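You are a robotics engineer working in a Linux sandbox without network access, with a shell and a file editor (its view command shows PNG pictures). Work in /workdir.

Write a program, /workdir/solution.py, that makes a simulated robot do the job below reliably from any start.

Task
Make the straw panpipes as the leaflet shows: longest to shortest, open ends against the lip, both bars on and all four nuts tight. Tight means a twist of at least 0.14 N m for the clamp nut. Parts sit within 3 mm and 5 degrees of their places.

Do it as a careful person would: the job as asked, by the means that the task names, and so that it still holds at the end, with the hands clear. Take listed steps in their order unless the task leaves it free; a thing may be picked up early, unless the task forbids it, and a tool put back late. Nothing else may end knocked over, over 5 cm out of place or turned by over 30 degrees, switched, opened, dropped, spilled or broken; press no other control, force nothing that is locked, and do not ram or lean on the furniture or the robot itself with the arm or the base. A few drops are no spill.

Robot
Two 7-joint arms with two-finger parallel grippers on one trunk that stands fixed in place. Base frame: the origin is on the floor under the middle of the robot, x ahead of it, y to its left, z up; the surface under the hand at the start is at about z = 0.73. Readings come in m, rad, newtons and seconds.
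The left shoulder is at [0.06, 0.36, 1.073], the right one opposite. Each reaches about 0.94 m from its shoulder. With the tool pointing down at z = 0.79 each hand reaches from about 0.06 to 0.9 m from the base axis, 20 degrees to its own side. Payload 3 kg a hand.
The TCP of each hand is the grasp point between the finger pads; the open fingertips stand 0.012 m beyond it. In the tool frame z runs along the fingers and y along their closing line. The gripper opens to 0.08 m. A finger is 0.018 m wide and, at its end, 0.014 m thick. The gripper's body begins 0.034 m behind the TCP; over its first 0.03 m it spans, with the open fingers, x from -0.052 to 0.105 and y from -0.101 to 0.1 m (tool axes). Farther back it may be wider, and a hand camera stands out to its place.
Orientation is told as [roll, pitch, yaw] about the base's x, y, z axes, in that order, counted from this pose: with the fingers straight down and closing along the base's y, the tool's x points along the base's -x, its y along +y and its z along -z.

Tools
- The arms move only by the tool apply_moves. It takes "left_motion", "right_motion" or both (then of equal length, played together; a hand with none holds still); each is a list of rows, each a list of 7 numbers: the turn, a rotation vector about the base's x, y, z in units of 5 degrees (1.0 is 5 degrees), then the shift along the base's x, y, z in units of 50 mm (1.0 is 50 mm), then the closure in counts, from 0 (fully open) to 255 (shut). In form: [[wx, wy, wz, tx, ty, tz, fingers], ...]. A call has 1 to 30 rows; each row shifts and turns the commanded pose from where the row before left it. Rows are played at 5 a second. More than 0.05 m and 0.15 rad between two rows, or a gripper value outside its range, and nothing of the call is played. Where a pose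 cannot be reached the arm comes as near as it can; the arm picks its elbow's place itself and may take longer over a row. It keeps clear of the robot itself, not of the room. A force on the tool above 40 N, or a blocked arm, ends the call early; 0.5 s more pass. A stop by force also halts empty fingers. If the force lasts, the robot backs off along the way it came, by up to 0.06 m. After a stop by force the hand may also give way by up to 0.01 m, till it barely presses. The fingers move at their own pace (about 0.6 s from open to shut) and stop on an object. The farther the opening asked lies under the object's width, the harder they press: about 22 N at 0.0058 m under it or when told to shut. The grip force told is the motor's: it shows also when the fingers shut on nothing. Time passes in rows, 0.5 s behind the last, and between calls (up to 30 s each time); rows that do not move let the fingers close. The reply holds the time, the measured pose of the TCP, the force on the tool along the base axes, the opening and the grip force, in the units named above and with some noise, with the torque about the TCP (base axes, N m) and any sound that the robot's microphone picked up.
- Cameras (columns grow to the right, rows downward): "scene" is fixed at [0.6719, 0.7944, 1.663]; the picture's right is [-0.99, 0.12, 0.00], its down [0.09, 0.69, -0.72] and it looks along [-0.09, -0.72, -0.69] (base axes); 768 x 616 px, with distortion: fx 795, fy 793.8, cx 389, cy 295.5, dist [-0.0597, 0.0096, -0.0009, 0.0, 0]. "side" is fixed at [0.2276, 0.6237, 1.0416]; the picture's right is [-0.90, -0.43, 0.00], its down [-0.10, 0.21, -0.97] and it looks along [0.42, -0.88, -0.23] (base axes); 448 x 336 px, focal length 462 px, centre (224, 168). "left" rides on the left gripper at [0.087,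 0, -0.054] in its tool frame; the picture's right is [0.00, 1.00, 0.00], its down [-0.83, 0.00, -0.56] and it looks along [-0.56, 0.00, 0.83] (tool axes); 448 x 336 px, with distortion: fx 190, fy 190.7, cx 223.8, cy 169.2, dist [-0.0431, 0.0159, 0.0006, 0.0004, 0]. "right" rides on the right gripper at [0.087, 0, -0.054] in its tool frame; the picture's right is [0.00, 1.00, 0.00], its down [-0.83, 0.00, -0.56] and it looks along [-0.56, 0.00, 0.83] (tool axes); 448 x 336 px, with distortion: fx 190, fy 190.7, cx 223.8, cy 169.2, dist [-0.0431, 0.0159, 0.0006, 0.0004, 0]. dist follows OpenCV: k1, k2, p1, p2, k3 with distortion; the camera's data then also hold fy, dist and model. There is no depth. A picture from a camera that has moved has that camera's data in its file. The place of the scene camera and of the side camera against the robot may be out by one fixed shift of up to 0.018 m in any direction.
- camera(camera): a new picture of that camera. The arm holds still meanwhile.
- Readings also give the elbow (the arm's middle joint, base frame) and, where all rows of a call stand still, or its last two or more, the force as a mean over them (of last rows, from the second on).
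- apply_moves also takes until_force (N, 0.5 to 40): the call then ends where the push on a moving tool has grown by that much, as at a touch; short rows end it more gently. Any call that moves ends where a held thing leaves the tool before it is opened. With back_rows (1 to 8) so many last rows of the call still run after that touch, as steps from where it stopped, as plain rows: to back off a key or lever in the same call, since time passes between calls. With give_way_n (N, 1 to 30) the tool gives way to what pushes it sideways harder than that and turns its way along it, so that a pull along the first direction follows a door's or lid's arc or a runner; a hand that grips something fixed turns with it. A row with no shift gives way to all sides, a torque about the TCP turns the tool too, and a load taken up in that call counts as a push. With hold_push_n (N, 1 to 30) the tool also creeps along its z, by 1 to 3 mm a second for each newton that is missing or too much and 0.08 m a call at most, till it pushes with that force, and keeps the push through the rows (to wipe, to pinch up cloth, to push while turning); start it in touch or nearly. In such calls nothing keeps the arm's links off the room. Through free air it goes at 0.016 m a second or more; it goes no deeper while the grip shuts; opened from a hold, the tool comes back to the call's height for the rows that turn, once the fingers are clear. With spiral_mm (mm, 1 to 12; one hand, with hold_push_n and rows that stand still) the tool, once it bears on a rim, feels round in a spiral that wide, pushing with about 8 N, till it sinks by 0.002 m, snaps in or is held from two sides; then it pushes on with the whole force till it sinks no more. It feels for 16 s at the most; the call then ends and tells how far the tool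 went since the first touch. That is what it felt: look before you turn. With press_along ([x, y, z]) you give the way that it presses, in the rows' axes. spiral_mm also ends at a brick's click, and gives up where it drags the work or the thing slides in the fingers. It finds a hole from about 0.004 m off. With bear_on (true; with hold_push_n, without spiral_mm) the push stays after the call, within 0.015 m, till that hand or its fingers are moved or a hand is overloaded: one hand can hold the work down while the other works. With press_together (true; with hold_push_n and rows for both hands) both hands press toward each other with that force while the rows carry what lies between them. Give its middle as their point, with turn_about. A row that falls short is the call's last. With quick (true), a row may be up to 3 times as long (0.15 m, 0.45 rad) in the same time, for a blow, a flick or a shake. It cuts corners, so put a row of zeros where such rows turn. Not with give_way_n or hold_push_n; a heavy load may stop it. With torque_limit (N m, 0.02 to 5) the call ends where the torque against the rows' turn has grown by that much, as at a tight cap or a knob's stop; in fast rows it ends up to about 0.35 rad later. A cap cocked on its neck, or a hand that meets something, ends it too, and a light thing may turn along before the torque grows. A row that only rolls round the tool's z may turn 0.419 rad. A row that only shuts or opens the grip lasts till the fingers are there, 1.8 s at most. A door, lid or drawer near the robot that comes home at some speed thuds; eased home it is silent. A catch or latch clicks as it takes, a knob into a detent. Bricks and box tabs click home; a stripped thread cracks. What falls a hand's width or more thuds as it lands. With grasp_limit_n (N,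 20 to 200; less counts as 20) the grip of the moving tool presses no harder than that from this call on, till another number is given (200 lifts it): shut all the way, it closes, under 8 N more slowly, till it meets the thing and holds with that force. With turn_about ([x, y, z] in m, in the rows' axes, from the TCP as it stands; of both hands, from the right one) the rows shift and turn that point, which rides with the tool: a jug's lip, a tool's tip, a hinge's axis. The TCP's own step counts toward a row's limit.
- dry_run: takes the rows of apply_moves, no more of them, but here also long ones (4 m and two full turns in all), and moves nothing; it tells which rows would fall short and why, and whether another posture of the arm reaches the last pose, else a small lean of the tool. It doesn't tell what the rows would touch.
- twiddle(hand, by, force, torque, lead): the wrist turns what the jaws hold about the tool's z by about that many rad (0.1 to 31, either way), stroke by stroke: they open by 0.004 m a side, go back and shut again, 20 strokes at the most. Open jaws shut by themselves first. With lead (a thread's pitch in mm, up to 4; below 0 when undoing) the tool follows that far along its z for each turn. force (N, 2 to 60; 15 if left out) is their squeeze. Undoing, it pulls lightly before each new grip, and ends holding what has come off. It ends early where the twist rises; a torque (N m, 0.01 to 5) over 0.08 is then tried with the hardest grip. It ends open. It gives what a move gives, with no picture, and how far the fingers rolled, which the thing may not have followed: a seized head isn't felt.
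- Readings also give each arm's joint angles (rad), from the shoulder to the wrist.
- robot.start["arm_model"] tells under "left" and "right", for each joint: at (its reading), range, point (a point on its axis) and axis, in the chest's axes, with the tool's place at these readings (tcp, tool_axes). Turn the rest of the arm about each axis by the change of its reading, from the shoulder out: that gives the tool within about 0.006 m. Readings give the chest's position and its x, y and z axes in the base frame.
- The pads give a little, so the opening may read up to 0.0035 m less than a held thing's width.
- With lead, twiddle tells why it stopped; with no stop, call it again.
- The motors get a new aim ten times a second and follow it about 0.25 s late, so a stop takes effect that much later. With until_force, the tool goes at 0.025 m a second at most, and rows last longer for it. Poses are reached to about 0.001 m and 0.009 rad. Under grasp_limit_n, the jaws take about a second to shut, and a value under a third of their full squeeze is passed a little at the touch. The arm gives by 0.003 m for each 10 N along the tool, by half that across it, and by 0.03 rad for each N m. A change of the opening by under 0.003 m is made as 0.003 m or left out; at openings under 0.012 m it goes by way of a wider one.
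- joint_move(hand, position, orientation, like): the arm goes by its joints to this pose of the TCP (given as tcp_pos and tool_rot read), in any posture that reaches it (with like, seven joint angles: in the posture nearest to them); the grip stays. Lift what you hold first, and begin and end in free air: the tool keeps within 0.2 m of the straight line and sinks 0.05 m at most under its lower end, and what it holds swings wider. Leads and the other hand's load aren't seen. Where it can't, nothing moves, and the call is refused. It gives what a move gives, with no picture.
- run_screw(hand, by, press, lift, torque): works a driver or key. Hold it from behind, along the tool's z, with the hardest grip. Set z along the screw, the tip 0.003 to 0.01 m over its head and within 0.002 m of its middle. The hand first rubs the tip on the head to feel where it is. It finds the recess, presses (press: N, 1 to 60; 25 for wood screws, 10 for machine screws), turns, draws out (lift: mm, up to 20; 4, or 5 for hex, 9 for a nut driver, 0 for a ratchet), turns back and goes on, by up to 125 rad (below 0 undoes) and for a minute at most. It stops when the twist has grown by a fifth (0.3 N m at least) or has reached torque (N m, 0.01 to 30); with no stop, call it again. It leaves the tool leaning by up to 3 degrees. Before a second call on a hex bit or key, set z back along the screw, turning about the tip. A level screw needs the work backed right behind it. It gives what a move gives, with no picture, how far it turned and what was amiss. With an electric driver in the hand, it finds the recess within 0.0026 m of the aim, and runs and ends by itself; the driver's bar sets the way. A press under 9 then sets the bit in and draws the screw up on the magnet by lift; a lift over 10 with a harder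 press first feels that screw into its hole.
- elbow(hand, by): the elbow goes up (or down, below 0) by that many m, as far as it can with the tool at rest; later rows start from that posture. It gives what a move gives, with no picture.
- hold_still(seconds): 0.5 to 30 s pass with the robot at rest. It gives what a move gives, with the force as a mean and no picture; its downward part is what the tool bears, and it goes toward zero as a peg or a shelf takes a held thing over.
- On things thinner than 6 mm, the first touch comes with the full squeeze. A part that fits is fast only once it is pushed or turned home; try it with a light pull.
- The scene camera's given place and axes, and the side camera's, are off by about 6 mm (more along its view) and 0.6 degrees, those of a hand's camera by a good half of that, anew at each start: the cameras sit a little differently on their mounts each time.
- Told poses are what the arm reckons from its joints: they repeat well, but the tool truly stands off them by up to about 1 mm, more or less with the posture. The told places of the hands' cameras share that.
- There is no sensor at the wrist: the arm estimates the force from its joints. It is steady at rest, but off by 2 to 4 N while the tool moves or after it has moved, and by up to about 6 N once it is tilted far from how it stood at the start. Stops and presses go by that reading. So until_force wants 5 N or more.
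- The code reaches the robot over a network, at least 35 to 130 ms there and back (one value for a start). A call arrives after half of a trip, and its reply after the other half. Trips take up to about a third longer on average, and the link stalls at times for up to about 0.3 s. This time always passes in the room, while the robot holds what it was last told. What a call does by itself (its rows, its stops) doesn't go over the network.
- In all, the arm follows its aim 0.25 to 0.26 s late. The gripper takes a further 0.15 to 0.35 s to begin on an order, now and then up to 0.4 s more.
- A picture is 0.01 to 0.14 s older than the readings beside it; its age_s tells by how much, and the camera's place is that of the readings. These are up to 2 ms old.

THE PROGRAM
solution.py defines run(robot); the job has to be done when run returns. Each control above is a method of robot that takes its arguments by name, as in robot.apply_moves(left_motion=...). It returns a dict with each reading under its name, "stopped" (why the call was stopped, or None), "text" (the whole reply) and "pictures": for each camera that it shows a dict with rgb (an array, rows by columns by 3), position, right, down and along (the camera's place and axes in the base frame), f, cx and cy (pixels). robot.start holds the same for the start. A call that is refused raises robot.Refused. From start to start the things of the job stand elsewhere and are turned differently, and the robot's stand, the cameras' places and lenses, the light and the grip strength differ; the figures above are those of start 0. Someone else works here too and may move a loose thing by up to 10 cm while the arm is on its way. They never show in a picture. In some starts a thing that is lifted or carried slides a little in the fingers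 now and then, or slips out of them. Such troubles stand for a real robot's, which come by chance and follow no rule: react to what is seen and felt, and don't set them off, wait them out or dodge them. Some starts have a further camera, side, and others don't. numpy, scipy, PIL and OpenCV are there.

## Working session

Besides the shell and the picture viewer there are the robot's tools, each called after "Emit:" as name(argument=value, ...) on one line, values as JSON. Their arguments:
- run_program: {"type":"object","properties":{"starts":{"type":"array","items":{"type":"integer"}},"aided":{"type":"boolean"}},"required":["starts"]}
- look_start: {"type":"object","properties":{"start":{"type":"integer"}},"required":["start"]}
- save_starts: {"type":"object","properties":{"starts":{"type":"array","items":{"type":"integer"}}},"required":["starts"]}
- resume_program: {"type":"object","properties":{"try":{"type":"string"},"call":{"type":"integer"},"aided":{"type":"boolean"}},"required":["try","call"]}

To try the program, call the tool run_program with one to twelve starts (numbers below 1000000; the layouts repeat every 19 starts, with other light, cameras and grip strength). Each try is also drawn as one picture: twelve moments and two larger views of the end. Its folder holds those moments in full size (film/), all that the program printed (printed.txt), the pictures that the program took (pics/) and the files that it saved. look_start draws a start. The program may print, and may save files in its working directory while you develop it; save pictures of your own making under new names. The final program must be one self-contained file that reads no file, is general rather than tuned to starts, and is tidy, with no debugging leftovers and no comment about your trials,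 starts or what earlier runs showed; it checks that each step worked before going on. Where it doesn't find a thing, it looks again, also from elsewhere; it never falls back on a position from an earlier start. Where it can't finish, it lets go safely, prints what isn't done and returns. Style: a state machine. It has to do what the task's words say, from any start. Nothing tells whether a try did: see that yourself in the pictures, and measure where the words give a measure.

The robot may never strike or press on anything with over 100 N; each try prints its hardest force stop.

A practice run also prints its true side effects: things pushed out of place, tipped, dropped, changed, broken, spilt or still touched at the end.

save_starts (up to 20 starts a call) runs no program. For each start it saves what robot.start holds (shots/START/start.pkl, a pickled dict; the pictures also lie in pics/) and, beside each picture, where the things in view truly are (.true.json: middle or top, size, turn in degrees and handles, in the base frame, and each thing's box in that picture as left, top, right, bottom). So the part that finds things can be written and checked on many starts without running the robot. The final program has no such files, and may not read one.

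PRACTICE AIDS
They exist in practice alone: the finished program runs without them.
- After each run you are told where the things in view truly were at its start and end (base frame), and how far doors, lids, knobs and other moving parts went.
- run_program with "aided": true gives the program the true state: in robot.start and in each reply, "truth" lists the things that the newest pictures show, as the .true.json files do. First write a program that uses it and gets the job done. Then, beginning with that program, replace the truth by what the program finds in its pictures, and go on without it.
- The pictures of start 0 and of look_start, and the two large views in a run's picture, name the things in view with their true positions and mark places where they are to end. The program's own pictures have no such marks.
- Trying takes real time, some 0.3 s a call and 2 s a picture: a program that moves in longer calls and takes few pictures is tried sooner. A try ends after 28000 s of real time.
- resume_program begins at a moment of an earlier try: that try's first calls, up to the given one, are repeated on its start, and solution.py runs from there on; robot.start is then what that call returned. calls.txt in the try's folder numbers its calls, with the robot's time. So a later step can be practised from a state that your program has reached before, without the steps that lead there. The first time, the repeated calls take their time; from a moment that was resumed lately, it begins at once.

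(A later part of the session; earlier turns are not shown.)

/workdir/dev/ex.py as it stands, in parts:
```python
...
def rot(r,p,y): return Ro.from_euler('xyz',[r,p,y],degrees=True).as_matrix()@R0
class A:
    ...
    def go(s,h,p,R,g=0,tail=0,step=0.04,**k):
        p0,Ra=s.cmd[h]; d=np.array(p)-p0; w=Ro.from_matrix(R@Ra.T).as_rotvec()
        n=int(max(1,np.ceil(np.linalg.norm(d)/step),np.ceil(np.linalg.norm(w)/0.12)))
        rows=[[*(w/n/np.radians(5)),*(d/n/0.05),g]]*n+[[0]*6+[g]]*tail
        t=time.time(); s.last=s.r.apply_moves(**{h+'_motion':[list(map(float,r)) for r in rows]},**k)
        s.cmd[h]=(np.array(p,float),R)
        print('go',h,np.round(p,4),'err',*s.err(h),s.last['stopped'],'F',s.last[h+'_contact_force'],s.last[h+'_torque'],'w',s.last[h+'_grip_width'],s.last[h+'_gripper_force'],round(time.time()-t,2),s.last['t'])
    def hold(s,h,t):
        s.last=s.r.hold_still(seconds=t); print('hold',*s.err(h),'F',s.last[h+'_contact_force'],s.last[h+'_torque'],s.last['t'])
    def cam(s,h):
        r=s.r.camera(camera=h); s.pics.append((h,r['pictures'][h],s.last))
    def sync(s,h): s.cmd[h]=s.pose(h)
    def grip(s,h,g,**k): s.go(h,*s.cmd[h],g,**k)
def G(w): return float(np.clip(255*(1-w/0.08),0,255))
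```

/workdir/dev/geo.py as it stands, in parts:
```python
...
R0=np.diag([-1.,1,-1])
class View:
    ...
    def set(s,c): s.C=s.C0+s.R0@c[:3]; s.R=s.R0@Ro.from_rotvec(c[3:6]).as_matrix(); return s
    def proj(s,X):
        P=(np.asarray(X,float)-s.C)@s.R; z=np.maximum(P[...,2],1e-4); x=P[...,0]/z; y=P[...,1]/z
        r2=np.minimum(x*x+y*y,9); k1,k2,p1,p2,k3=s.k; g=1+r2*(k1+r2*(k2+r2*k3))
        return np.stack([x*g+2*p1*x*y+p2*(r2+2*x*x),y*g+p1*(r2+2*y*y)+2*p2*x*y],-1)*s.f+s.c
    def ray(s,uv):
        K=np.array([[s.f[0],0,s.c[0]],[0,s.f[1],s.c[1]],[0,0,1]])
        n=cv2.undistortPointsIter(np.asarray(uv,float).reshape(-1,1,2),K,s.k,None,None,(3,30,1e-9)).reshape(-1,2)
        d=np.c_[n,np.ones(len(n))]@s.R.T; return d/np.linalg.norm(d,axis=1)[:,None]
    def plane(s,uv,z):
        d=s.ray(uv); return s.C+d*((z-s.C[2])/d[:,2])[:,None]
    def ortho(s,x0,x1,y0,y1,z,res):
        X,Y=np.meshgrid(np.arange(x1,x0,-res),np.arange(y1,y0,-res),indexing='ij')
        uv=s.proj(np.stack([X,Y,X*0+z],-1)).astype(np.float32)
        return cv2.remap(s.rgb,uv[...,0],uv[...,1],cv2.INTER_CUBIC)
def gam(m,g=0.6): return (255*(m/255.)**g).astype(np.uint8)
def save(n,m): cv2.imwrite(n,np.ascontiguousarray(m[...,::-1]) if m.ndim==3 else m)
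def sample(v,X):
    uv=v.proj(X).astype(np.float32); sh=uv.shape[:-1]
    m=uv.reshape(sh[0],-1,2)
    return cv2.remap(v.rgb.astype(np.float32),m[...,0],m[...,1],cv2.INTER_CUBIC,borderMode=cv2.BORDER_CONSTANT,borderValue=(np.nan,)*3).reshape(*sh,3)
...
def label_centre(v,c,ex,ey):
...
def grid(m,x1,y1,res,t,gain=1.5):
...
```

View /tmp/m.png

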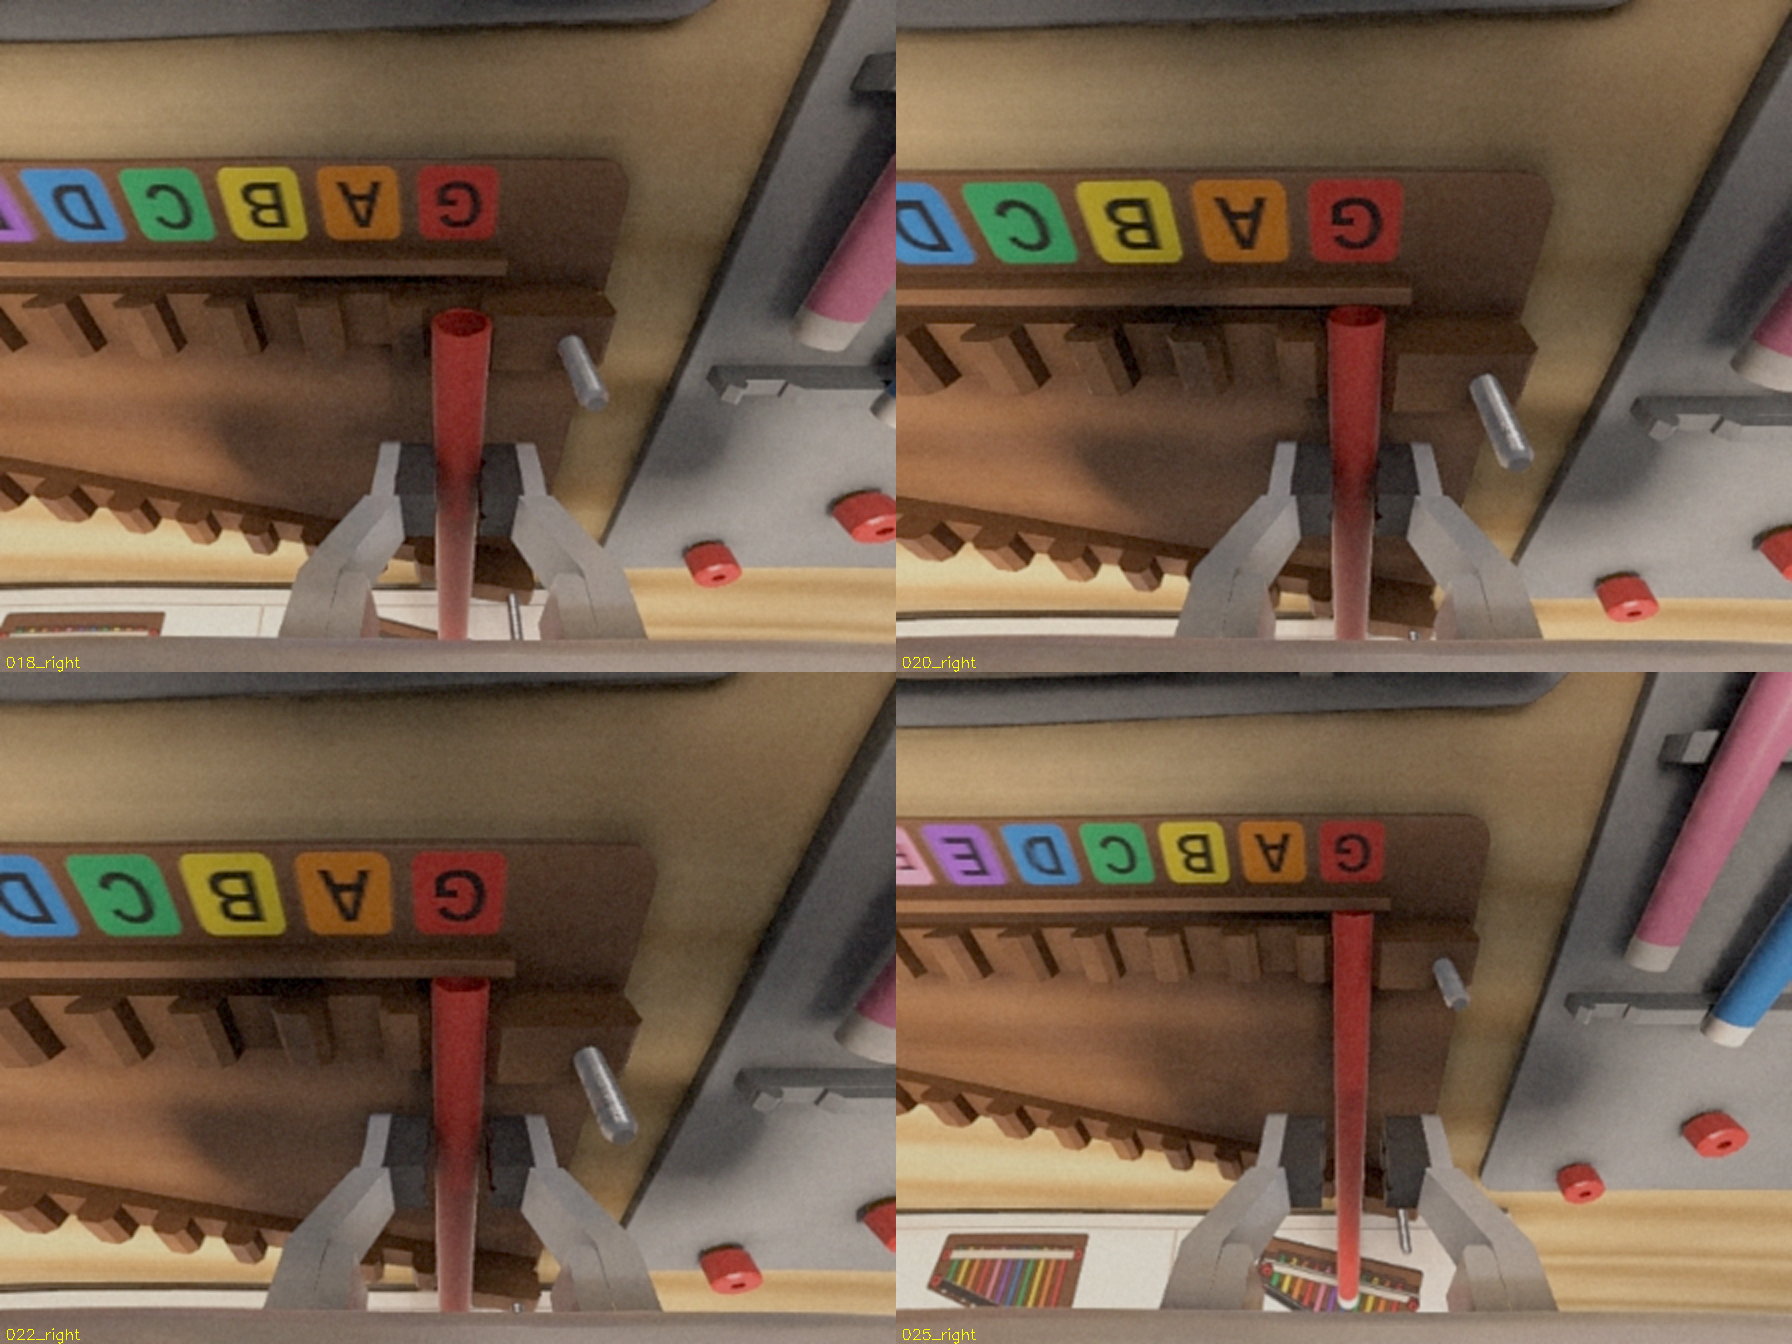

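```bash
cd /workdir; cat >> dev/geo.py <<'E'
from scipy.ndimage import gaussian_filter1d
def unit(a): return a/np.linalg.norm(a,axis=-1,keepdims=True)
def edge_px(v,uv,n,reach,along=1.5):
    """strongest colour step within reach px of uv along n"""
    s=np.arange(-reach-2,reach+2.01,0.25); t=n[:,::-1]*[1,-1]
    img=v.rgb.astype(np.float32); pr=0
    for b in(-along,0,along):
        m=(uv[:,None]+s[None,:,None]*n[:,None]+b*t[:,None]).astype(np.float32)
        pr=pr+cv2.remap(img,m[...,0],m[...,1],cv2.INTER_CUBIC,borderMode=cv2.BORDER_CONSTANT,borderValue=(np.nan,)*3)/3
    g=gaussian_filter1d(pr,3,axis=1,order=1)*4
    gm=g.mean(-1,keepdims=True); e=np.sqrt(((g-gm)**2).sum(-1)+0.1*3*gm[...,0]**2)
    ok=~np.isnan(e).any(1); e=np.nan_to_num(e)
    i=8+np.argmax(e[:,8:-8],1); r=np.arange(len(uv)); a,b,c=e[r,i-1],e[r,i],e[r,i+1]
    ok&=(b>=a)&(b>=c)&(b>2)
    o=s[i]+0.25*0.5*(a-c)/np.minimum(a-2*b+c,-1e-9)
    return uv+np.where(ok,o,0)[:,None]*n,ok,b
def axis(p): return np.array([np.cos(p[3])*np.cos(p[4]),np.sin(p[3])*np.cos(p[4]),np.sin(p[4])])
def fit_straw(v,p,L,spans,r=0.006,plug=False):
    p=np.array(p,float)
    for reach in(6,3,2):
        d=axis(p); s=np.concatenate([np.arange(a,b,0.002) for a,b in spans]); X=p[:3]+s[:,None]*d
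        w=v.C-p[:3]; w=w-d*(w@d); D=np.linalg.norm(w); w/=D; n=np.cross(d,w); rays=[];sg=[]
        for k in(1,-1):
            S=X+r*(k*n*np.sqrt(1-(r/D)**2)+w*r/D); uv=v.proj(S); t=unit(v.proj(S+d*1e-4)-uv)
            q,ok,_=edge_px(v,uv,t[:,::-1]*[1,-1],reach); rays.append(v.ray(q[ok])); sg+=[k]*ok.sum()
        rays=np.vstack(rays); sg=np.array(sg)
        side=-1 if (v.C-p[:3])@d<0 else 1
        E=p[:3]+side*r*w; uv=v.proj(E[None]); t=unit(v.proj(E[None]+d*1e-4)-uv); q,ok,_=edge_px(v,uv,t,reach,0.7); er=v.ray(q)[0]
        def res(p):
            d=axis(p); m=unit(np.cross(rays,d)); w=v.C-p[:3]; w=unit(w-d*(w@d)); m*=np.sign(m@np.cross(d,w))[:,None]
            E=p[:3]+side*r*w-v.C; k=unit(np.cross(er,np.cross(d,w)))
            return np.r_[m@(v.C-p[:3])-sg*r,3*E@k]*1000
        o=least_squares(res,p,loss='soft_l1',f_scale=0.1,x_scale=[1e-3]*3+[1e-2]*2); p=o.x
    return p,np.median(np.abs(o.fun)),len(rays)
E
cat > /tmp/a.py <<'E'
exec(open('/workdir/dev/geo.py').read())
P=pickle.load(open('runs/006_start0/pics3.pkl','rb'))
c0=np.load('dev/c0.npy')
for i in list(range(0,7))+list(range(7,14)):
    v=View(P[i][1],c0); s=P[i][2]; t=np.array(s['right_tcp_pos'])
    p=np.r_[t+[-0.045,0,-0.007 if i<7 else -0.009],s['right_tool_rot'][2],0]
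    if i in(6,13): p[2]=0.750
    if i in (12,): p[2]=0.748
    p,e,n=fit_straw(v,p,0.219,[(0.004,0.03),(0.07,0.12)] if i not in(6,13) else [(0.004,0.07),(0.14,0.16)])
    print(i,np.round(p[:3]*1000,1),np.round(np.degrees(p[3:]),2),'rel',np.round((p[:3]-t)*1000,1),round(np.degrees(p[3]-s['right_tool_rot'][2]),2),round(e,3),n)
E
python3 /tmp/a.py
```

```text
0 [ 541.4 -479.6  750.7] [0.66 0.64] rel [-45.5   0.1  -6.2] -0.54 0.067 76
1 [ 541.4 -479.5  751. ] [0.65 0.28] rel [-45.4   0.1  -5.8] -0.55 0.051 76
2 [ 541.2 -479.4  794.4] [ 0.76 -2.64] rel [-45.9  -0.   -5.8] -0.44 0.045 74
3 [647.8 -99.3 766.7] [-0.38  4.28] rel [-45.4   0.9  -8.6] -0.38 0.077 76
4 [650.8 -99.4 747.5] [-0.22  9.26] rel [-42.5   0.8 -12.9] -0.22 0.065 76
5 [652.4 -99.5 747.6] [-0.17  8.74] rel [-40.8   0.7 -12.7] -0.17 0.073 76
6 [649.9 -99.6 747.6] [-0.06  6.54] rel [-43.1   0.7 -54.1] -0.06 0.136 86
7 [ 543.  -605.7  751.6] [ 0.7  -0.82] rel [-46.5   0.3  -7.7] -0.21 0.064 76
8 [ 543.1 -606.3  751.2] [ 0.92 -0.41] rel [-46.3  -0.3  -7.9] 0.0 0.031 76
9 [ 542.6 -606.3  794.1] [ 0.97 -1.85] rel [-46.2  -0.3  -8.2] 0.06 0.046 74
10 [ 647.1 -123.1  768.8] [-0.1   0.74] rel [-46.2   0.7  -8.6] -0.1 0.041 76
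11 [ 646.7 -123.1  761.1] [-0.11  1.04] rel [-46.1   0.7  -8.4] -0.11 0.029 76
12 [ 649.4 -122.8  747.8] [-0.18  1.9 ] rel [-43.6   1.2 -21.9] -0.07 0.029 76
13 [ 649.6 -123.1  747.6] [-0.14  2.  ] rel [-43.5   0.4 -59.4] -0.14 0.036 86
```

```bash
cd /workdir; cat > /tmp/a.py <<'E'
exec(open('/workdir/dev/geo.py').read())
P=pickle.load(open('runs/003_start0/pics1.pkl','rb'))
c0=np.load('dev/c0.npy')
V=[View(p[1]['pictures'][p[0]],c0 if p[0]=='right' else None) for p in P]
def tri(obs):
    A=0;b=0
    for i,uv in obs:
        d=V[i].ray(np.array(uv)/2-0.25)[0]; M=np.eye(3)-np.outer(d,d); A=A+M; b=b+M@V[i].C
    X=np.linalg.solve(A,b); return X,[np.round(V[i].proj(X)*2+.5-uv,1) for i,uv in obs]
print('bottom left',tri([(0,(689,382)),(1,(1590-896,140)),(3,(1634-896,1143-672))]))
print('bottom right',tri([(0,(246,385)),(2,(258,817-672)),(3,(1099-896,1147-672))]))
print('top right',tri([(1,(936-896,615)),(2,(279,1287-672))]))
print('line mid',tri([(0,(467,492)),(1,(1237-896,301)),(2,(607,974-672))]))
T=[]
for i in range(19):
    s=pickle.load(open(f'shots/{i}/start.pkl','rb')); v=View(s['pictures']['scene'])
    c=[t for t in json.load(open(f'shots/{i}/pics/000_scene.true.json'))['things'] if 'frame' in t['name']][0]['centre']
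    m=gam(v.ortho(c[0]-0.13,c[0]+0.22,c[1]-0.25,c[1]+0.25,0.733,0.00125)[:280,:400],0.8).copy()
    e=np.array([c[0]-0.0765+0.219,c[1]+0.12]); cv2.circle(m,(int((c[1]+0.25-e[1])/0.00125),int((c[0]+0.22-e[0])/0.00125)),3,(0,0,255),-1)
    cv2.putText(m,str(i),(5,270),0,0.7,(0,255,255),2); T.append(m)
T.append(T[0]*0)
save('/tmp/m.png',np.vstack([np.hstack(T[i:i+4]) for i in range(0,20,4)]))
E
python3 /tmp/a.py
```

```text
bottom left (array([0.8503, 0.0101, 0.7274]), [array([-0.7, -1.6]), array([-1.4,  1.9]), array([1.7, 0.6])])
bottom right (array([ 0.8453, -0.4131,  0.7409]), [array([-2.2, -0.9]), array([2.8, 1.7]), array([ 0.8, -0.1])])
top right (array([ 1.0057, -0.4182,  0.9959]), [array([ 0.3, -0.5]), array([-0.1,  0.5])])
line mid (array([ 0.896 , -0.206 ,  0.8157]), [array([ 0.3, -1.1]), array([-0.1,  1.3]), array([-0.3,  0.1])])
```

View /tmp/m.png

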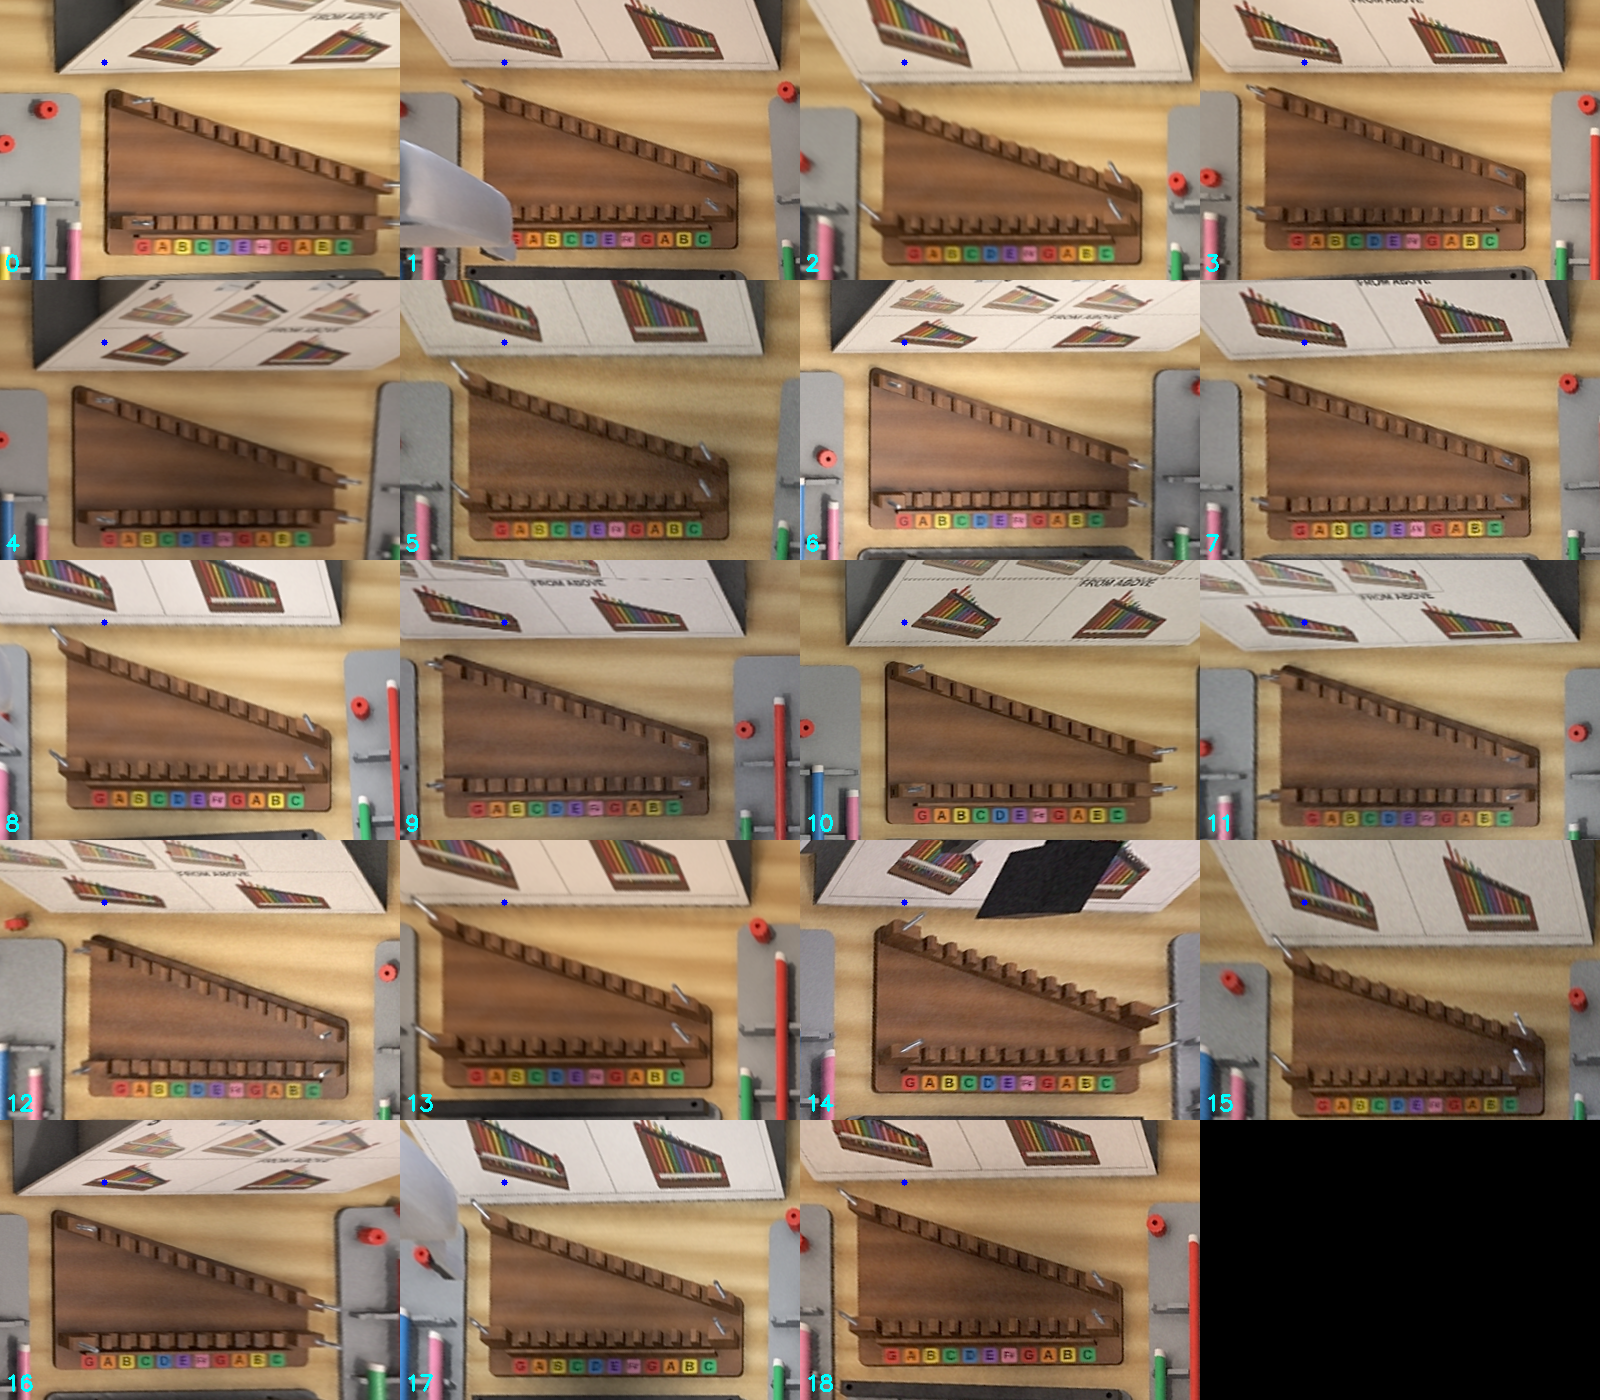

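```bash
cd /workdir; cat >> dev/geo.py <<'E'
def letter_centre(v,c,ex,ey):
    c=np.array(c,float); s=np.arange(-0.0075,0.00751,0.0003); A,B=np.meshgrid(s,s,indexing='ij')
    rim=np.maximum(abs(A),abs(B)); band=(rim>0.0064)&(np.hypot(A,B)<0.0092); win=np.clip((0.0075-rim)/0.001,0,1)*np.clip((0.0092-np.hypot(A,B))/0.001,0,1)
    for it in range(4):
        p=sample(v,c+A[...,None]*ex+B[...,None]*ey)
        if np.isnan(p).any(): return None
        col=np.median(p[band],0); g=p@col/(col@col)
        M=np.stack([A*0+1,A*100,B*100],-1); k=np.linalg.lstsq(M[band],g[band],rcond=None)[0]
        d=1-g/(M@k if it else 1); top=np.percentile(d,95); w=np.clip(d-0.2*top,0,None)*win
        if top<0.1: return None
        o=np.array([(w*A).sum(),(w*B).sum()])/w.sum(); c=c+o[0]*ex+o[1]*ey
    return c,top,col
E
cat > /tmp/a.py <<'E'
exec(open('/workdir/dev/geo.py').read())
P=pickle.load(open('runs/004_start0/pics2.pkl','rb'))[:24]
c0=np.load('dev/c0.npy')
ex=np.array([1.,0,0]);ey=np.array([0,1.,0])
LET=[0,1,2,3,4,5,6,0,1,2,3]
def pts(p): 
    k=np.arange(11); X=np.stack([p[6]+np.sin(p[9])*(k-5)*p[10],p[7]-np.cos(p[9])*(k-5)*p[10],k*0+p[8]],1)
    if len(p)>11: X[:,:2]+=p[11:].reshape(7,2)[LET]
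    return X
V=[View(p[1],c0) for p in P]; obs=[]; off=[]
for i,v in enumerate(V):
    for k in range(11):
        if i in(10,11,12,13,9,18,19,20): continue
        q=letter_centre(v,pts(c0)[k],ex,ey); q2=label_centre(v,pts(c0)[k],ex,ey)
        if q is not None and np.linalg.norm(q[0]-pts(c0)[k])<0.002:
            obs.append((i,k,v.proj(q[0]),q[1]))
            if q2: off.append((LET[k],q[0][0]-(q2[0][0]+q2[1][0]/2),q[0][1]-q2[0][1]))
off=np.array(off)
for l in range(7): print(l,np.median(off[off[:,0]==l,1:],0)*1000,np.std(off[off[:,0]==l,1:],0)*1000)
def res(p):
    X=pts(p); [v.set(p[:6]) for v in V]
    return np.r_[np.concatenate([V[i].proj(X[k])-uv for i,k,uv,_ in obs]),p[11:]*100]
for mode in (0,1,2):
    V=[View(p[1]) for p in P]
    if mode:
        Rt=[Ro.from_euler('xyz',p[2]['right_tool_rot']).as_matrix()@R0 for p in P]
        M=Ro.from_matrix([a.T@v.R0 for a,v in zip(Rt,V)]).mean().as_matrix()
        m=np.mean([a.T@(v.C0-p[2]['right_tcp_pos']) for a,v,p in zip(Rt,V,P)],0)
        for a,v,p in zip(Rt,V,P):
            if mode==1: v.R0=a@M
            v.C0=p[2]['right_tcp_pos']+v.R0@M.T@m
    r=least_squares(res,np.r_[c0[:11],np.zeros(14)],loss='soft_l1',f_scale=0.3,x_scale=1e-3)
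    print(); print(mode,r.x*1000, np.median(np.abs(r.fun)),r.cost)
    e=res(r.x); X=pts(r.x)
    for i in range(24):
        d=[V[i].plane(uv,r.x[8])[0]-X[k] for j,k,uv,_ in obs if j==i]
        if d: print(i,len(d),np.round(np.median(d,0)[:2]*1000,2),np.round(np.std(d,0)[:2]*1000,2),end=';')
E
python3 /tmp/a.py
```

```text
0 [-8.8806  0.5046] [0.2928 0.4176]
1 [-8.8944  0.2215] [0.1847 0.1988]
2 [-8.6392  0.6028] [0.1748 0.2139]
3 [-8.6212  0.8466] [0.3398 0.1951]
4 [-8.6635  0.6096] [0.2059 0.0861]
5 [-8.7017  1.0763] [0.3367 0.1511]
6 [-8.3293  0.4624] [0.1133 0.3767]

0 [  -2.1241    2.4661   -1.819     0.2627   -3.1396   -2.8211  632.2086 -219.2387  735.8189   -0.1553   23.9959   -0.0862   -0.1635   -0.2749   -0.4267    0.0174
   -0.0584    0.0642    0.2778    0.0295   -0.0674   -0.0569    0.3636    0.3073    0.074 ] 0.10657244163058976 4.5402406624379665
0 11 [0.09 0.05] [0.16 0.11];1 11 [-0.03  0.15] [0.14 0.17];2 11 [-0.09 -0.06] [0.1  0.18];3 11 [-0.19  0.34] [0.23 0.17];4 5 [ 0.1  -0.07] [0.03 0.09];5 7 [0.11 0.12] [0.08 0.1 ];6 8 [ 0.   -0.23] [0.08 0.14];7 11 [-0.22  0.03] [0.18 0.19];8 11 [0.05 0.08] [0.14 0.28];14 6 [-0.01 -0.  ] [0.04 0.1 ];15 5 [-0.1  -0.16] [0.09 0.14];16 8 [ 0.31 -0.04] [0.09 0.05];17 9 [-0.11 -0.02] [0.14 0.18];21 11 [0.07 0.11] [0.28 0.2 ];22 7 [ 0.23 -0.13] [0.15 0.2 ];23 7 [ 0.03 -0.05] [0.19 0.1 ];
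1 [  -2.3947    2.4411   -1.7837    0.2211   -3.326    -2.9636  632.4546 -219.7428  735.6846   -0.5187   24.0031   -0.0866   -0.1794   -0.2506   -0.4222    0.0579
   -0.0729    0.0969    0.2813    0.0056   -0.0258   -0.1184    0.3687    0.2957    0.0499] 0.10838588274536676 4.012661242519955
0 11 [-0.   -0.08] [0.2  0.11];1 11 [ 0.04 -0.06] [0.14 0.19];2 11 [-0.14  0.12] [0.09 0.15];3 11 [-0.1  -0.08] [0.24 0.16];4 5 [ 0.01 -0.09] [0.04 0.06];5 7 [-0.15  0.12] [0.09 0.09];6 8 [-0.    0.03] [0.07 0.12];7 11 [-0.06 -0.05] [0.24 0.18];8 11 [ 0.18 -0.  ] [0.13 0.19];14 6 [-0.17 -0.04] [0.06 0.09];15 5 [ 0.17 -0.02] [0.09 0.1 ];16 8 [0.1  0.15] [0.14 0.07];17 9 [-0.05  0.04] [0.13 0.23];21 11 [ 0.01 -0.13] [0.25 0.22];22 7 [ 0.18 -0.07] [0.17 0.21];23 7 [ 0.01 -0.01] [0.21 0.11];
2 [  -2.3513    2.5277   -1.9263    0.0302   -3.3305   -2.968   632.463  -219.6988  735.9822   -0.3301   23.9948   -0.1158   -0.1821   -0.2714   -0.4309    0.0297
   -0.061     0.076     0.3038    0.0535   -0.0425   -0.0754    0.368     0.3037    0.0443] 0.10143903187486814 3.636868889269921
0 11 [-0.02 -0.09] [0.16 0.11];1 11 [0.06 0.05] [0.13 0.18];2 11 [-0.18  0.03] [0.09 0.12];3 11 [-0.01  0.02] [0.23 0.15];4 5 [ 0.01 -0.04] [0.03 0.07];5 7 [-0.07 -0.03] [0.08 0.11];6 8 [0.06 0.12] [0.08 0.12];7 11 [-0.1  -0.11] [0.18 0.18];8 11 [0.05 0.13] [0.12 0.27];14 6 [-0.14 -0.01] [0.05 0.1 ];15 5 [ 0.15 -0.04] [0.08 0.1 ];16 8 [0.07 0.2 ] [0.11 0.05];17 9 [-0.   -0.08] [0.14 0.21];21 11 [-0.11 -0.19] [0.28 0.2 ];22 7 [ 0.14 -0.03] [0.15 0.2 ];23 7 [0.1  0.12] [0.2  0.12];
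```

```bash
cd /workdir; cat >> dev/geo.py <<'E'
a_=np.radians(34.18)
MOUNT=np.array([[0,1,0],[-np.cos(a_),0,-np.sin(a_)],[-np.sin(a_),0,np.cos(a_)]]).T
def HView(pic,st,h,corr=None):
    v=View(pic); v.Rt=v.R0@MOUNT.T; v.tcp=np.array(st[h+'_tcp_pos']); v.C0=v.tcp+v.Rt@[0.087,0,-0.054]
    return v.set(np.zeros(6) if corr is None else corr)
LET=[0,1,2,3,4,5,6,0,1,2,3]
LOFF=np.array([[-0.12,-0.27,0.03,0.08,0.05,-0.08,0.30],[0.44,0.19,0.56,0.92,0.58,0.99,0.66]]).T[LET]/1000
LAB=np.c_[LOFF[:,0],0.12-0.024*np.arange(11)+LOFF[:,1],np.zeros(11)]
def place(p,X): return np.asarray(X)@Ro.from_euler('z',p[3]).as_matrix().T+p[:3]
def letters(v,f):
    R=Ro.from_euler('z',f[3]).as_matrix(); o=[]
    for k,c in enumerate(place(f,LAB)):
        q=letter_centre(v,c,R[:,0],R[:,1])
        if q is not None and np.linalg.norm(q[0]-c)<0.0025: o.append((k,v.proj(q[0])))
    return o
E
cat > /tmp/a.py <<'E'
exec(open('/workdir/dev/geo.py').read())
P=pickle.load(open('runs/004_start0/pics2.pkl','rb'))[:24]
c0=np.load('dev/c0.npy')[:6]
V=[HView(p[1],p[2],'right',c0) for p in P]
f=np.array([0.6324,-0.2203,0.736,0]); c=c0
for it in range(2):
    obs=[(i,k,uv) for i,v in enumerate(V) if i not in(10,11,12,13,9,18,19,20) for k,uv in letters(v,f)]
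    def res(p):
        X=place(p[6:],LAB); [v.set(p[:6]) for v in V]
        return np.concatenate([V[i].proj(X[k])-uv for i,k,uv in obs])
    r=least_squares(res,np.r_[c,f],loss='soft_l1',f_scale=0.3,x_scale=1e-3); c,f=r.x[:6],r.x[6:]; res(r.x)
    print(r.x*1000,r.cost,len(obs))
np.save('dev/c1.npy',r.x)
for s0 in [(0.6617,-0.0725),(0.6617,-0.3675),(0.805,-0.0725),(0.7063,-0.3675)]:
    s=np.array([*s0,0,0.0025])
    for it in range(2):
        R=[]
        for v in V:
            w=v.C-[*s[:2],0.765]; el=np.degrees(np.arctan2(w[2],np.hypot(*w[:2])))
            if el>60 or np.linalg.norm(w)>0.24: continue
            w[2]=0; w=unit(w); n=np.cross([0,0,1],w); X=np.c_[np.tile(s[:2],(8,1)),np.linspace(0.758,0.771,8)]
            for k in(1,-1):
                uv=v.proj(X+k*0.0025*n); t=unit(v.proj(X+k*0.0025*n+[0,0,1e-4])-uv)
                q,ok,_=edge_px(v,uv,t[:,::-1]*[1,-1],1.25)
                if ok.sum()>3:
                    for d in v.ray(q[ok]): m=unit(np.cross(d,[0,0,1])); m*=np.sign(m@n); R.append((*m[:2],-k,m[:2]@v.C[:2]))
        R=np.array(R); o=least_squares(lambda p:(R[:,3]-R[:,:2]@p[:2]+R[:,2]*p[2])*1000,[*s[:2],0.0025],loss='cauchy',f_scale=0.2,x_scale=1e-3); s[:2]=o.x[:2]
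    print(np.round(o.x*1000,2),'rel',np.round((Ro.from_euler('z',-f[3]).as_matrix()[:2,:2]@(o.x[:2]-f[:2]))*1000,2),len(R),np.median(abs(o.fun)))
def mo(ids,x,y,z,res=0.0001,h=0.015):
    return grid(np.mean([V[i].ortho(x-h,x+h,y-h,y+h,z,res).astype(float) for i in ids],0)[:300,:300],x+h,y+h,res,'%.4f'%z,gain=2)
rows=[[mo([5,6,7,8,20],0.655,-0.30,z) for z in (0.742,0.744,0.745,0.746,0.747,0.750)],
 [mo([22],0.536,-0.072,0.753),mo([23],0.546,-0.368,0.753),mo([22],0.58,-0.063,0.753),mo([23],0.59,-0.375,0.753),mo([16],0.58,-0.063,0.753),mo([6],0.59,-0.375,0.753)],
 [mo([5,6,7,8,9,10],0.6617,-0.3675,0.775),mo([5,6,7,8,9,10],0.7063,-0.3675,0.775),mo([12,13,14,15,16,17],0.6617,-0.0725,0.775),mo([2,3,13,14,18,19],0.805,-0.0725,0.775),mo([18],0.798,0.025,0.75),mo([6],0.727,-0.5,0.75)]]
save('/tmp/m0.png',np.vstack([np.hstack(r) for r in rows]))
E
python3 /tmp/a.py
```

```text
[  -2.046     2.3038   -0.8975   -0.1367   -3.384    -2.9553  632.4632 -220.3194  735.9538   -0.3322] 3.7354432922173078 137
[  -2.053     2.3447   -0.8916    0.0801   -3.305    -2.9705  632.4662 -220.3209  735.9658   -0.3455] 4.330577082822677 140
[662.   -72.34   3.  ] rel [ 29.48 147.99] 137 0.1196325999093758
[ 662.17 -367.06    2.3 ] rel [  29.75 -146.72] 70 0.1534070783573262
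[805.5  -73.21   2.43] rel [172.98 147.17] 73 0.216224823705024
[ 707.18 -368.06    3.  ] rel [  74.76 -147.72] 60 0.1518934209181243
```

View /tmp/m0.png

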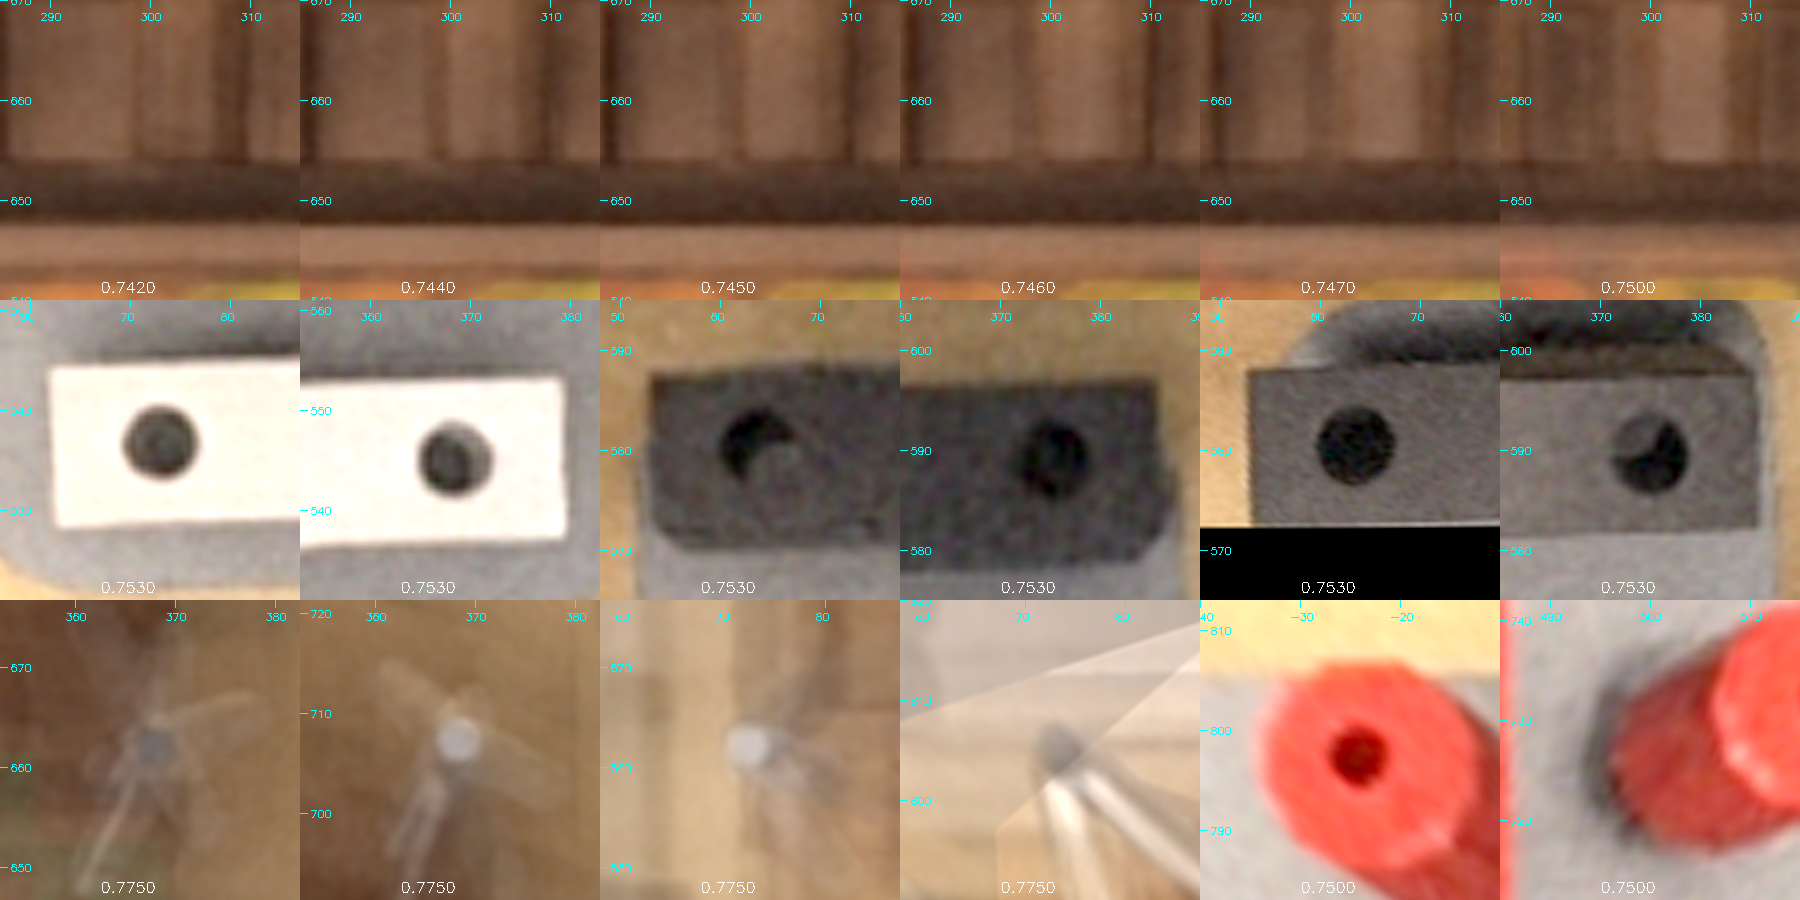

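```bash
cd /workdir; cat > dev/ex2.py <<'E'
exec(open('/workdir/dev/geo.py').read())
exec(open('/workdir/dev/ex.py').read())
C1=np.load('/workdir/dev/c1.npy')
STUD=np.array([[29.6,147.6,39],[29.6,-147.6,39],[173.2,147.6,39],[74.7,-147.6,39]])/1000
def go2(a,h,p,R,g,**k):
    a.go(h,p,R,g,**k)
    if a.last['stopped']: a.sync(h)
def frame(a,f,g=0):
    h='right'; go2(a,h,place(f,[0.05,0,0.13]),rot(0,20,0),g,tail=1); a.cam(h); v=HView(a.pics[-1][1],a.last,h,C1[:6])
    best=None
    for dx in np.arange(-0.004,0.0041,0.002):
      for dy in (-0.002,0,0.002):
        f0=np.array(f)+[dx,dy,0,0]; o=letters(v,f0)
        if best is None or len(o)>len(best[1]): best=(f0,o)
    f,o=best
    for it in range(2):
        r=least_squares(lambda p:np.concatenate([v.proj(place([p[0],p[1],f[2],p[2]],LAB[k]))-uv for k,uv in o]),f[[0,1,3]],loss='soft_l1',f_scale=0.3,x_scale=1e-3)
        f[[0,1,3]]=r.x; o=letters(v,f)
    print('frame',f*1000,len(o),r.cost); return f
def truth(a,name):
    T=a.r.camera(camera='scene')['truth']; T=[t for t in T if name in t['name']]; print(T); return T
E
cat > solution.py <<'E'
exec(open('/workdir/dev/ex2.py').read())
def run(robot):
    a=A(robot); h='right'; V=rot(0,0,0)
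    a.go('left',[0.45,0.35,1.05],V)
    f=frame(a,C1[6:].copy())
    go2(a,h,place(f,[0.050,0.012,0.05]),V,0); go2(a,h,place(f,[0.050,0.012,0.0145]),V,0,step=0.01)
    for k in range(1,5): go2(a,h,place(f,[0.047-0.009*k,0.012,0.0145]),V,0,step=0.003)
    go2(a,h,place(f,[0.050-0.036,0.012,0.0145]),V,0);go2(a,h,place(f,[0.050-0.036,0.012,0.06]),V,0)
    f[0]-=0.036; f=frame(a,f)
    B=truth(a,'bar'); truth(a,'frame')
    b=min(B,key=lambda t:t['size'][0]); c=b['centre']; yaw=b['yaw']+180
    R=rot(0,0,yaw)
    go2(a,h,[c[0],c[1]-0.0005,0.80],R,G(0.03)); go2(a,h,[c[0],c[1]-0.0005,0.757],R,G(0.03),step=0.015); a.cam(h)
    a.grip(h,255); a.hold(h,0.5)
    go2(a,h,[c[0],c[1]-0.0005,0.80],R,255,step=0.015); a.hold(h,0.5); a.cam(h)
    R=rot(0,0,90+np.degrees(f[3])); q=place(f,[0.0296,0,0])
    go2(a,h,[*q[:2],0.80],R,255); go2(a,h,[*q[:2],0.792],R,255,step=0.004);a.cam(h)
    go2(a,h,[*q[:2],0.769],R,255,step=0.003,until_force=6); a.cam(h)
    a.grip(h,G(0.024)); go2(a,h,[*q[:2],0.82],R,G(0.024)); a.cam(h)
    truth(a,'bar'); f=frame(a,f)
    pickle.dump((a.pics,f),open('pics4.pkl','wb'))
E
```

```text
(no output)
```

Emit:
run_program(starts=[0], aided=true)

```text
start 0: the program ran to its end; ended at 37 s after 34 calls; force stops 0; side effects: none; picture: runs/007_start0/film.png
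truly, at the start (base frame, m): panpipe frame middle [0.724, -0.22, 0.752], turned -90.0 degrees; long straw pipe middle [0.652, -0.478, 0.75], turned -89.0 degrees; long straw pipe middle [0.643, 0.121, 0.75], turned -90.0 degrees; long straw pipe middle [0.631, -0.605, 0.75], turned -89.0 degrees; long straw pipe middle [0.628, 0.205, 0.75], turned -90.0 degrees; long straw pipe middle [0.619, 0.037, 0.75], turned -90.0 degrees; long straw pipe middle [0.608, -0.521, 0.749], turned -89.0 degrees; long straw pipe middle [0.604, -0.005, 0.75], turned -90.0 degrees; short straw pipe middle [0.6, 0.163, 0.75], turned -90.0 degrees; short straw pipe middle [0.592, -0.563, 0.75], turned -89.0 degrees; short straw pipe middle [0.589, 0.079, 0.75], turned -90.0 degrees; short straw pipe middle [0.583, -0.437, 0.75], turned -89.0 degrees; clamp bar middle [0.541, -0.22, 0.748], turned -88.0 degrees; clamp bar middle [0.585, -0.219, 0.748], turned -88.0 degrees; clamp nut middle [0.798, 0.025, 0.743], turned -90.0 degrees; clamp nut middle [0.824, -0.501, 0.738], turned -47.0 degrees
truly, at the end (base frame, m): panpipe frame middle [0.688, -0.219, 0.752], turned -90.0 degrees; long straw pipe middle [0.652, -0.478, 0.75], turned -89.0 degrees; long straw pipe middle [0.643, 0.121, 0.75], turned -90.0 degrees; long straw pipe middle [0.631, -0.605, 0.75], turned -89.0 degrees; long straw pipe middle [0.628, 0.205, 0.75], turned -90.0 degrees; long straw pipe middle [0.619, 0.037, 0.75], turned -90.0 degrees; long straw pipe middle [0.608, -0.521, 0.749], turned -89.0 degrees; long straw pipe middle [0.604, -0.005, 0.75], turned -90.0 degrees; short straw pipe middle [0.6, 0.163, 0.75], turned -90.0 degrees; short straw pipe middle [0.592, -0.563, 0.75], turned -89.0 degrees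; short straw pipe middle [0.589, 0.079, 0.75], turned -90.0 degrees; short straw pipe middle [0.583, -0.437, 0.75], turned -89.0 degrees; clamp bar middle [0.627, -0.22, 0.759], turned -90.0 degrees; clamp bar middle [0.573, -0.219, 0.748], turned -90.0 degrees; clamp nut middle [0.798, 0.025, 0.743], turned -90.0 degrees; clamp nut middle [0.824, -0.501, 0.738], turned -47.0 degrees
, 'centre': [0.529, -0.219, 0.748], 'size': [0.318, 0.016, 0.01], 'yaw': -90.0, 'tilt': 0, 'foot_top_z': [0.743, 0.753]}, {'name': 'clamp bar', 'centre': [0.573, -0.219, 0.748], 'size': [0.334, 0.016, 0.01], 'yaw': -90.0, 'tilt': 0, 'foot_top_z': [0.743, 0.753]}]
[{'name': 'panpipe frame', 'centre': [0.688, -0.219, 0.752], 'size': [0.324, 0.203, 0.045], 'yaw': -90.0, 'tilt': 0, 'foot_top_z': [0.73, 0.775]}]
go right [ 0.529  -0.2195  0.8   ] err [ 0.2 -0.1 -0.1] [-0.0036 -4.     -1.7963] None F [-2.2, -0.3, 1.1] [0.02, -0.12, 0.13] w 0.0297 0.0 2.17 20.1
go right [ 0.529  -0.2195  0.757 ] err [ 0.   0.2 -0.3] [-2.0038 -1.9962 -3.7943] None F [-1.4, 1.1, 2.2] [-0.09, -0.03, 0.22] w 0.0297 0.1 0.79 21.3
go right [ 0.529  -0.2195  0.757 ] err [ 0.   0.4 -0.2] [-2.0038 -1.9962 -3.7943] None F [-1.2, 1.0, 2.2] [-0.11, -0.03, 0.22] w 0.0154 22.1 1.09 22.5
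hold [ 0.   0.4 -0.2] [-1.0018 -1.9991 -1.7953] F [-1.2, 0.8, 2.7] [-0.16, 0.0, 0.2] 23.6
go right [ 0.529  -0.2195  0.8   ] err [-0.3  0.  -0.4] [-1.0018 -1.9991 -1.7953] None F [0.4, 0.8, 1.5] [-0.05, 0.1, 0.16] w 0.0154 22.3 1.25 24.7
hold [-0.1  0.  -0.6] [-1.0018 -1.9991 -1.7953] F [0.4, 1.1, 1.7] [-0.08, 0.11, 0.17] 25.8
go right [ 0.6269 -0.2198  0.8   ] err [-0.0865  0.2283 -0.7   ] [ 0.      0.     -0.3531] None F [-2.2, -1.1, -1.6] [0.09, -0.08, 0.17] w 0.0154 21.9 1.24 27.1
go right [ 0.6269 -0.2198  0.792 ] err [-0.1865  0.2283 -0.2   ] [-0.0042 -2.      0.6469] None F [-0.4, -0.5, -0.2] [0.04, 0.11, 0.13] w 0.0154 21.9 1.08 28.3
go right [ 0.6269 -0.2198  0.769 ] err [ 0.5135  0.1283 -0.6   ] [-2.0042 -1.9958  0.6489] None F [-1.2, -0.2, 0.4] [0.08, -0.02, 0.16] w 0.0154 21.5 2.24 30.5
go right [ 0.6269 -0.2198  0.769 ] err [-0.1865  0.4283 -0.6   ] [-2.0042 -1.9958  0.6489] None F [-1.0, 0.3, 0.2] [0.04, -0.03, 0.15] w 0.0241 0.1 1.13 32.0
go right [ 0.6269 -0.2198  0.82  ] err [-0.5865 -0.2717 -0.7   ] [-2.0042 -1.9958  0.6489] None F [-0.9, -0.4, 1.9] [0.12, -0.03, 0.06] w 0.0241 0.0 0.68 32.9
[{'name': 'clamp bar', 'centre': [0.627, -0.22, 0.759], 'size': [0.318, 0.016, 0.01], 'yaw': -90.0, 'tilt': 0, 'foot_top_z': [0.754, 0.764]}, {'name': 'clamp bar', 'centre': [0.573, -0.219, 0.748], 'size': [0.334, 0.016, 0.01], 'yaw': -90.0, 'tilt': 0, 'foot_top_z': [0.743, 0.753]}]
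go right [ 0.6473 -0.2199  0.866 ] err [1.0136 0.2782 0.1342] [-1.8811 -2.0649 -0.3179] None F [-2.1, -1.6, 2.2] [0.22, -0.14, -0.06] w 0.0798 0.1 2.12 36.6
frame [ 597.1597 -219.512   735.9658   -2.8164] 11 0.1597533394438442
```

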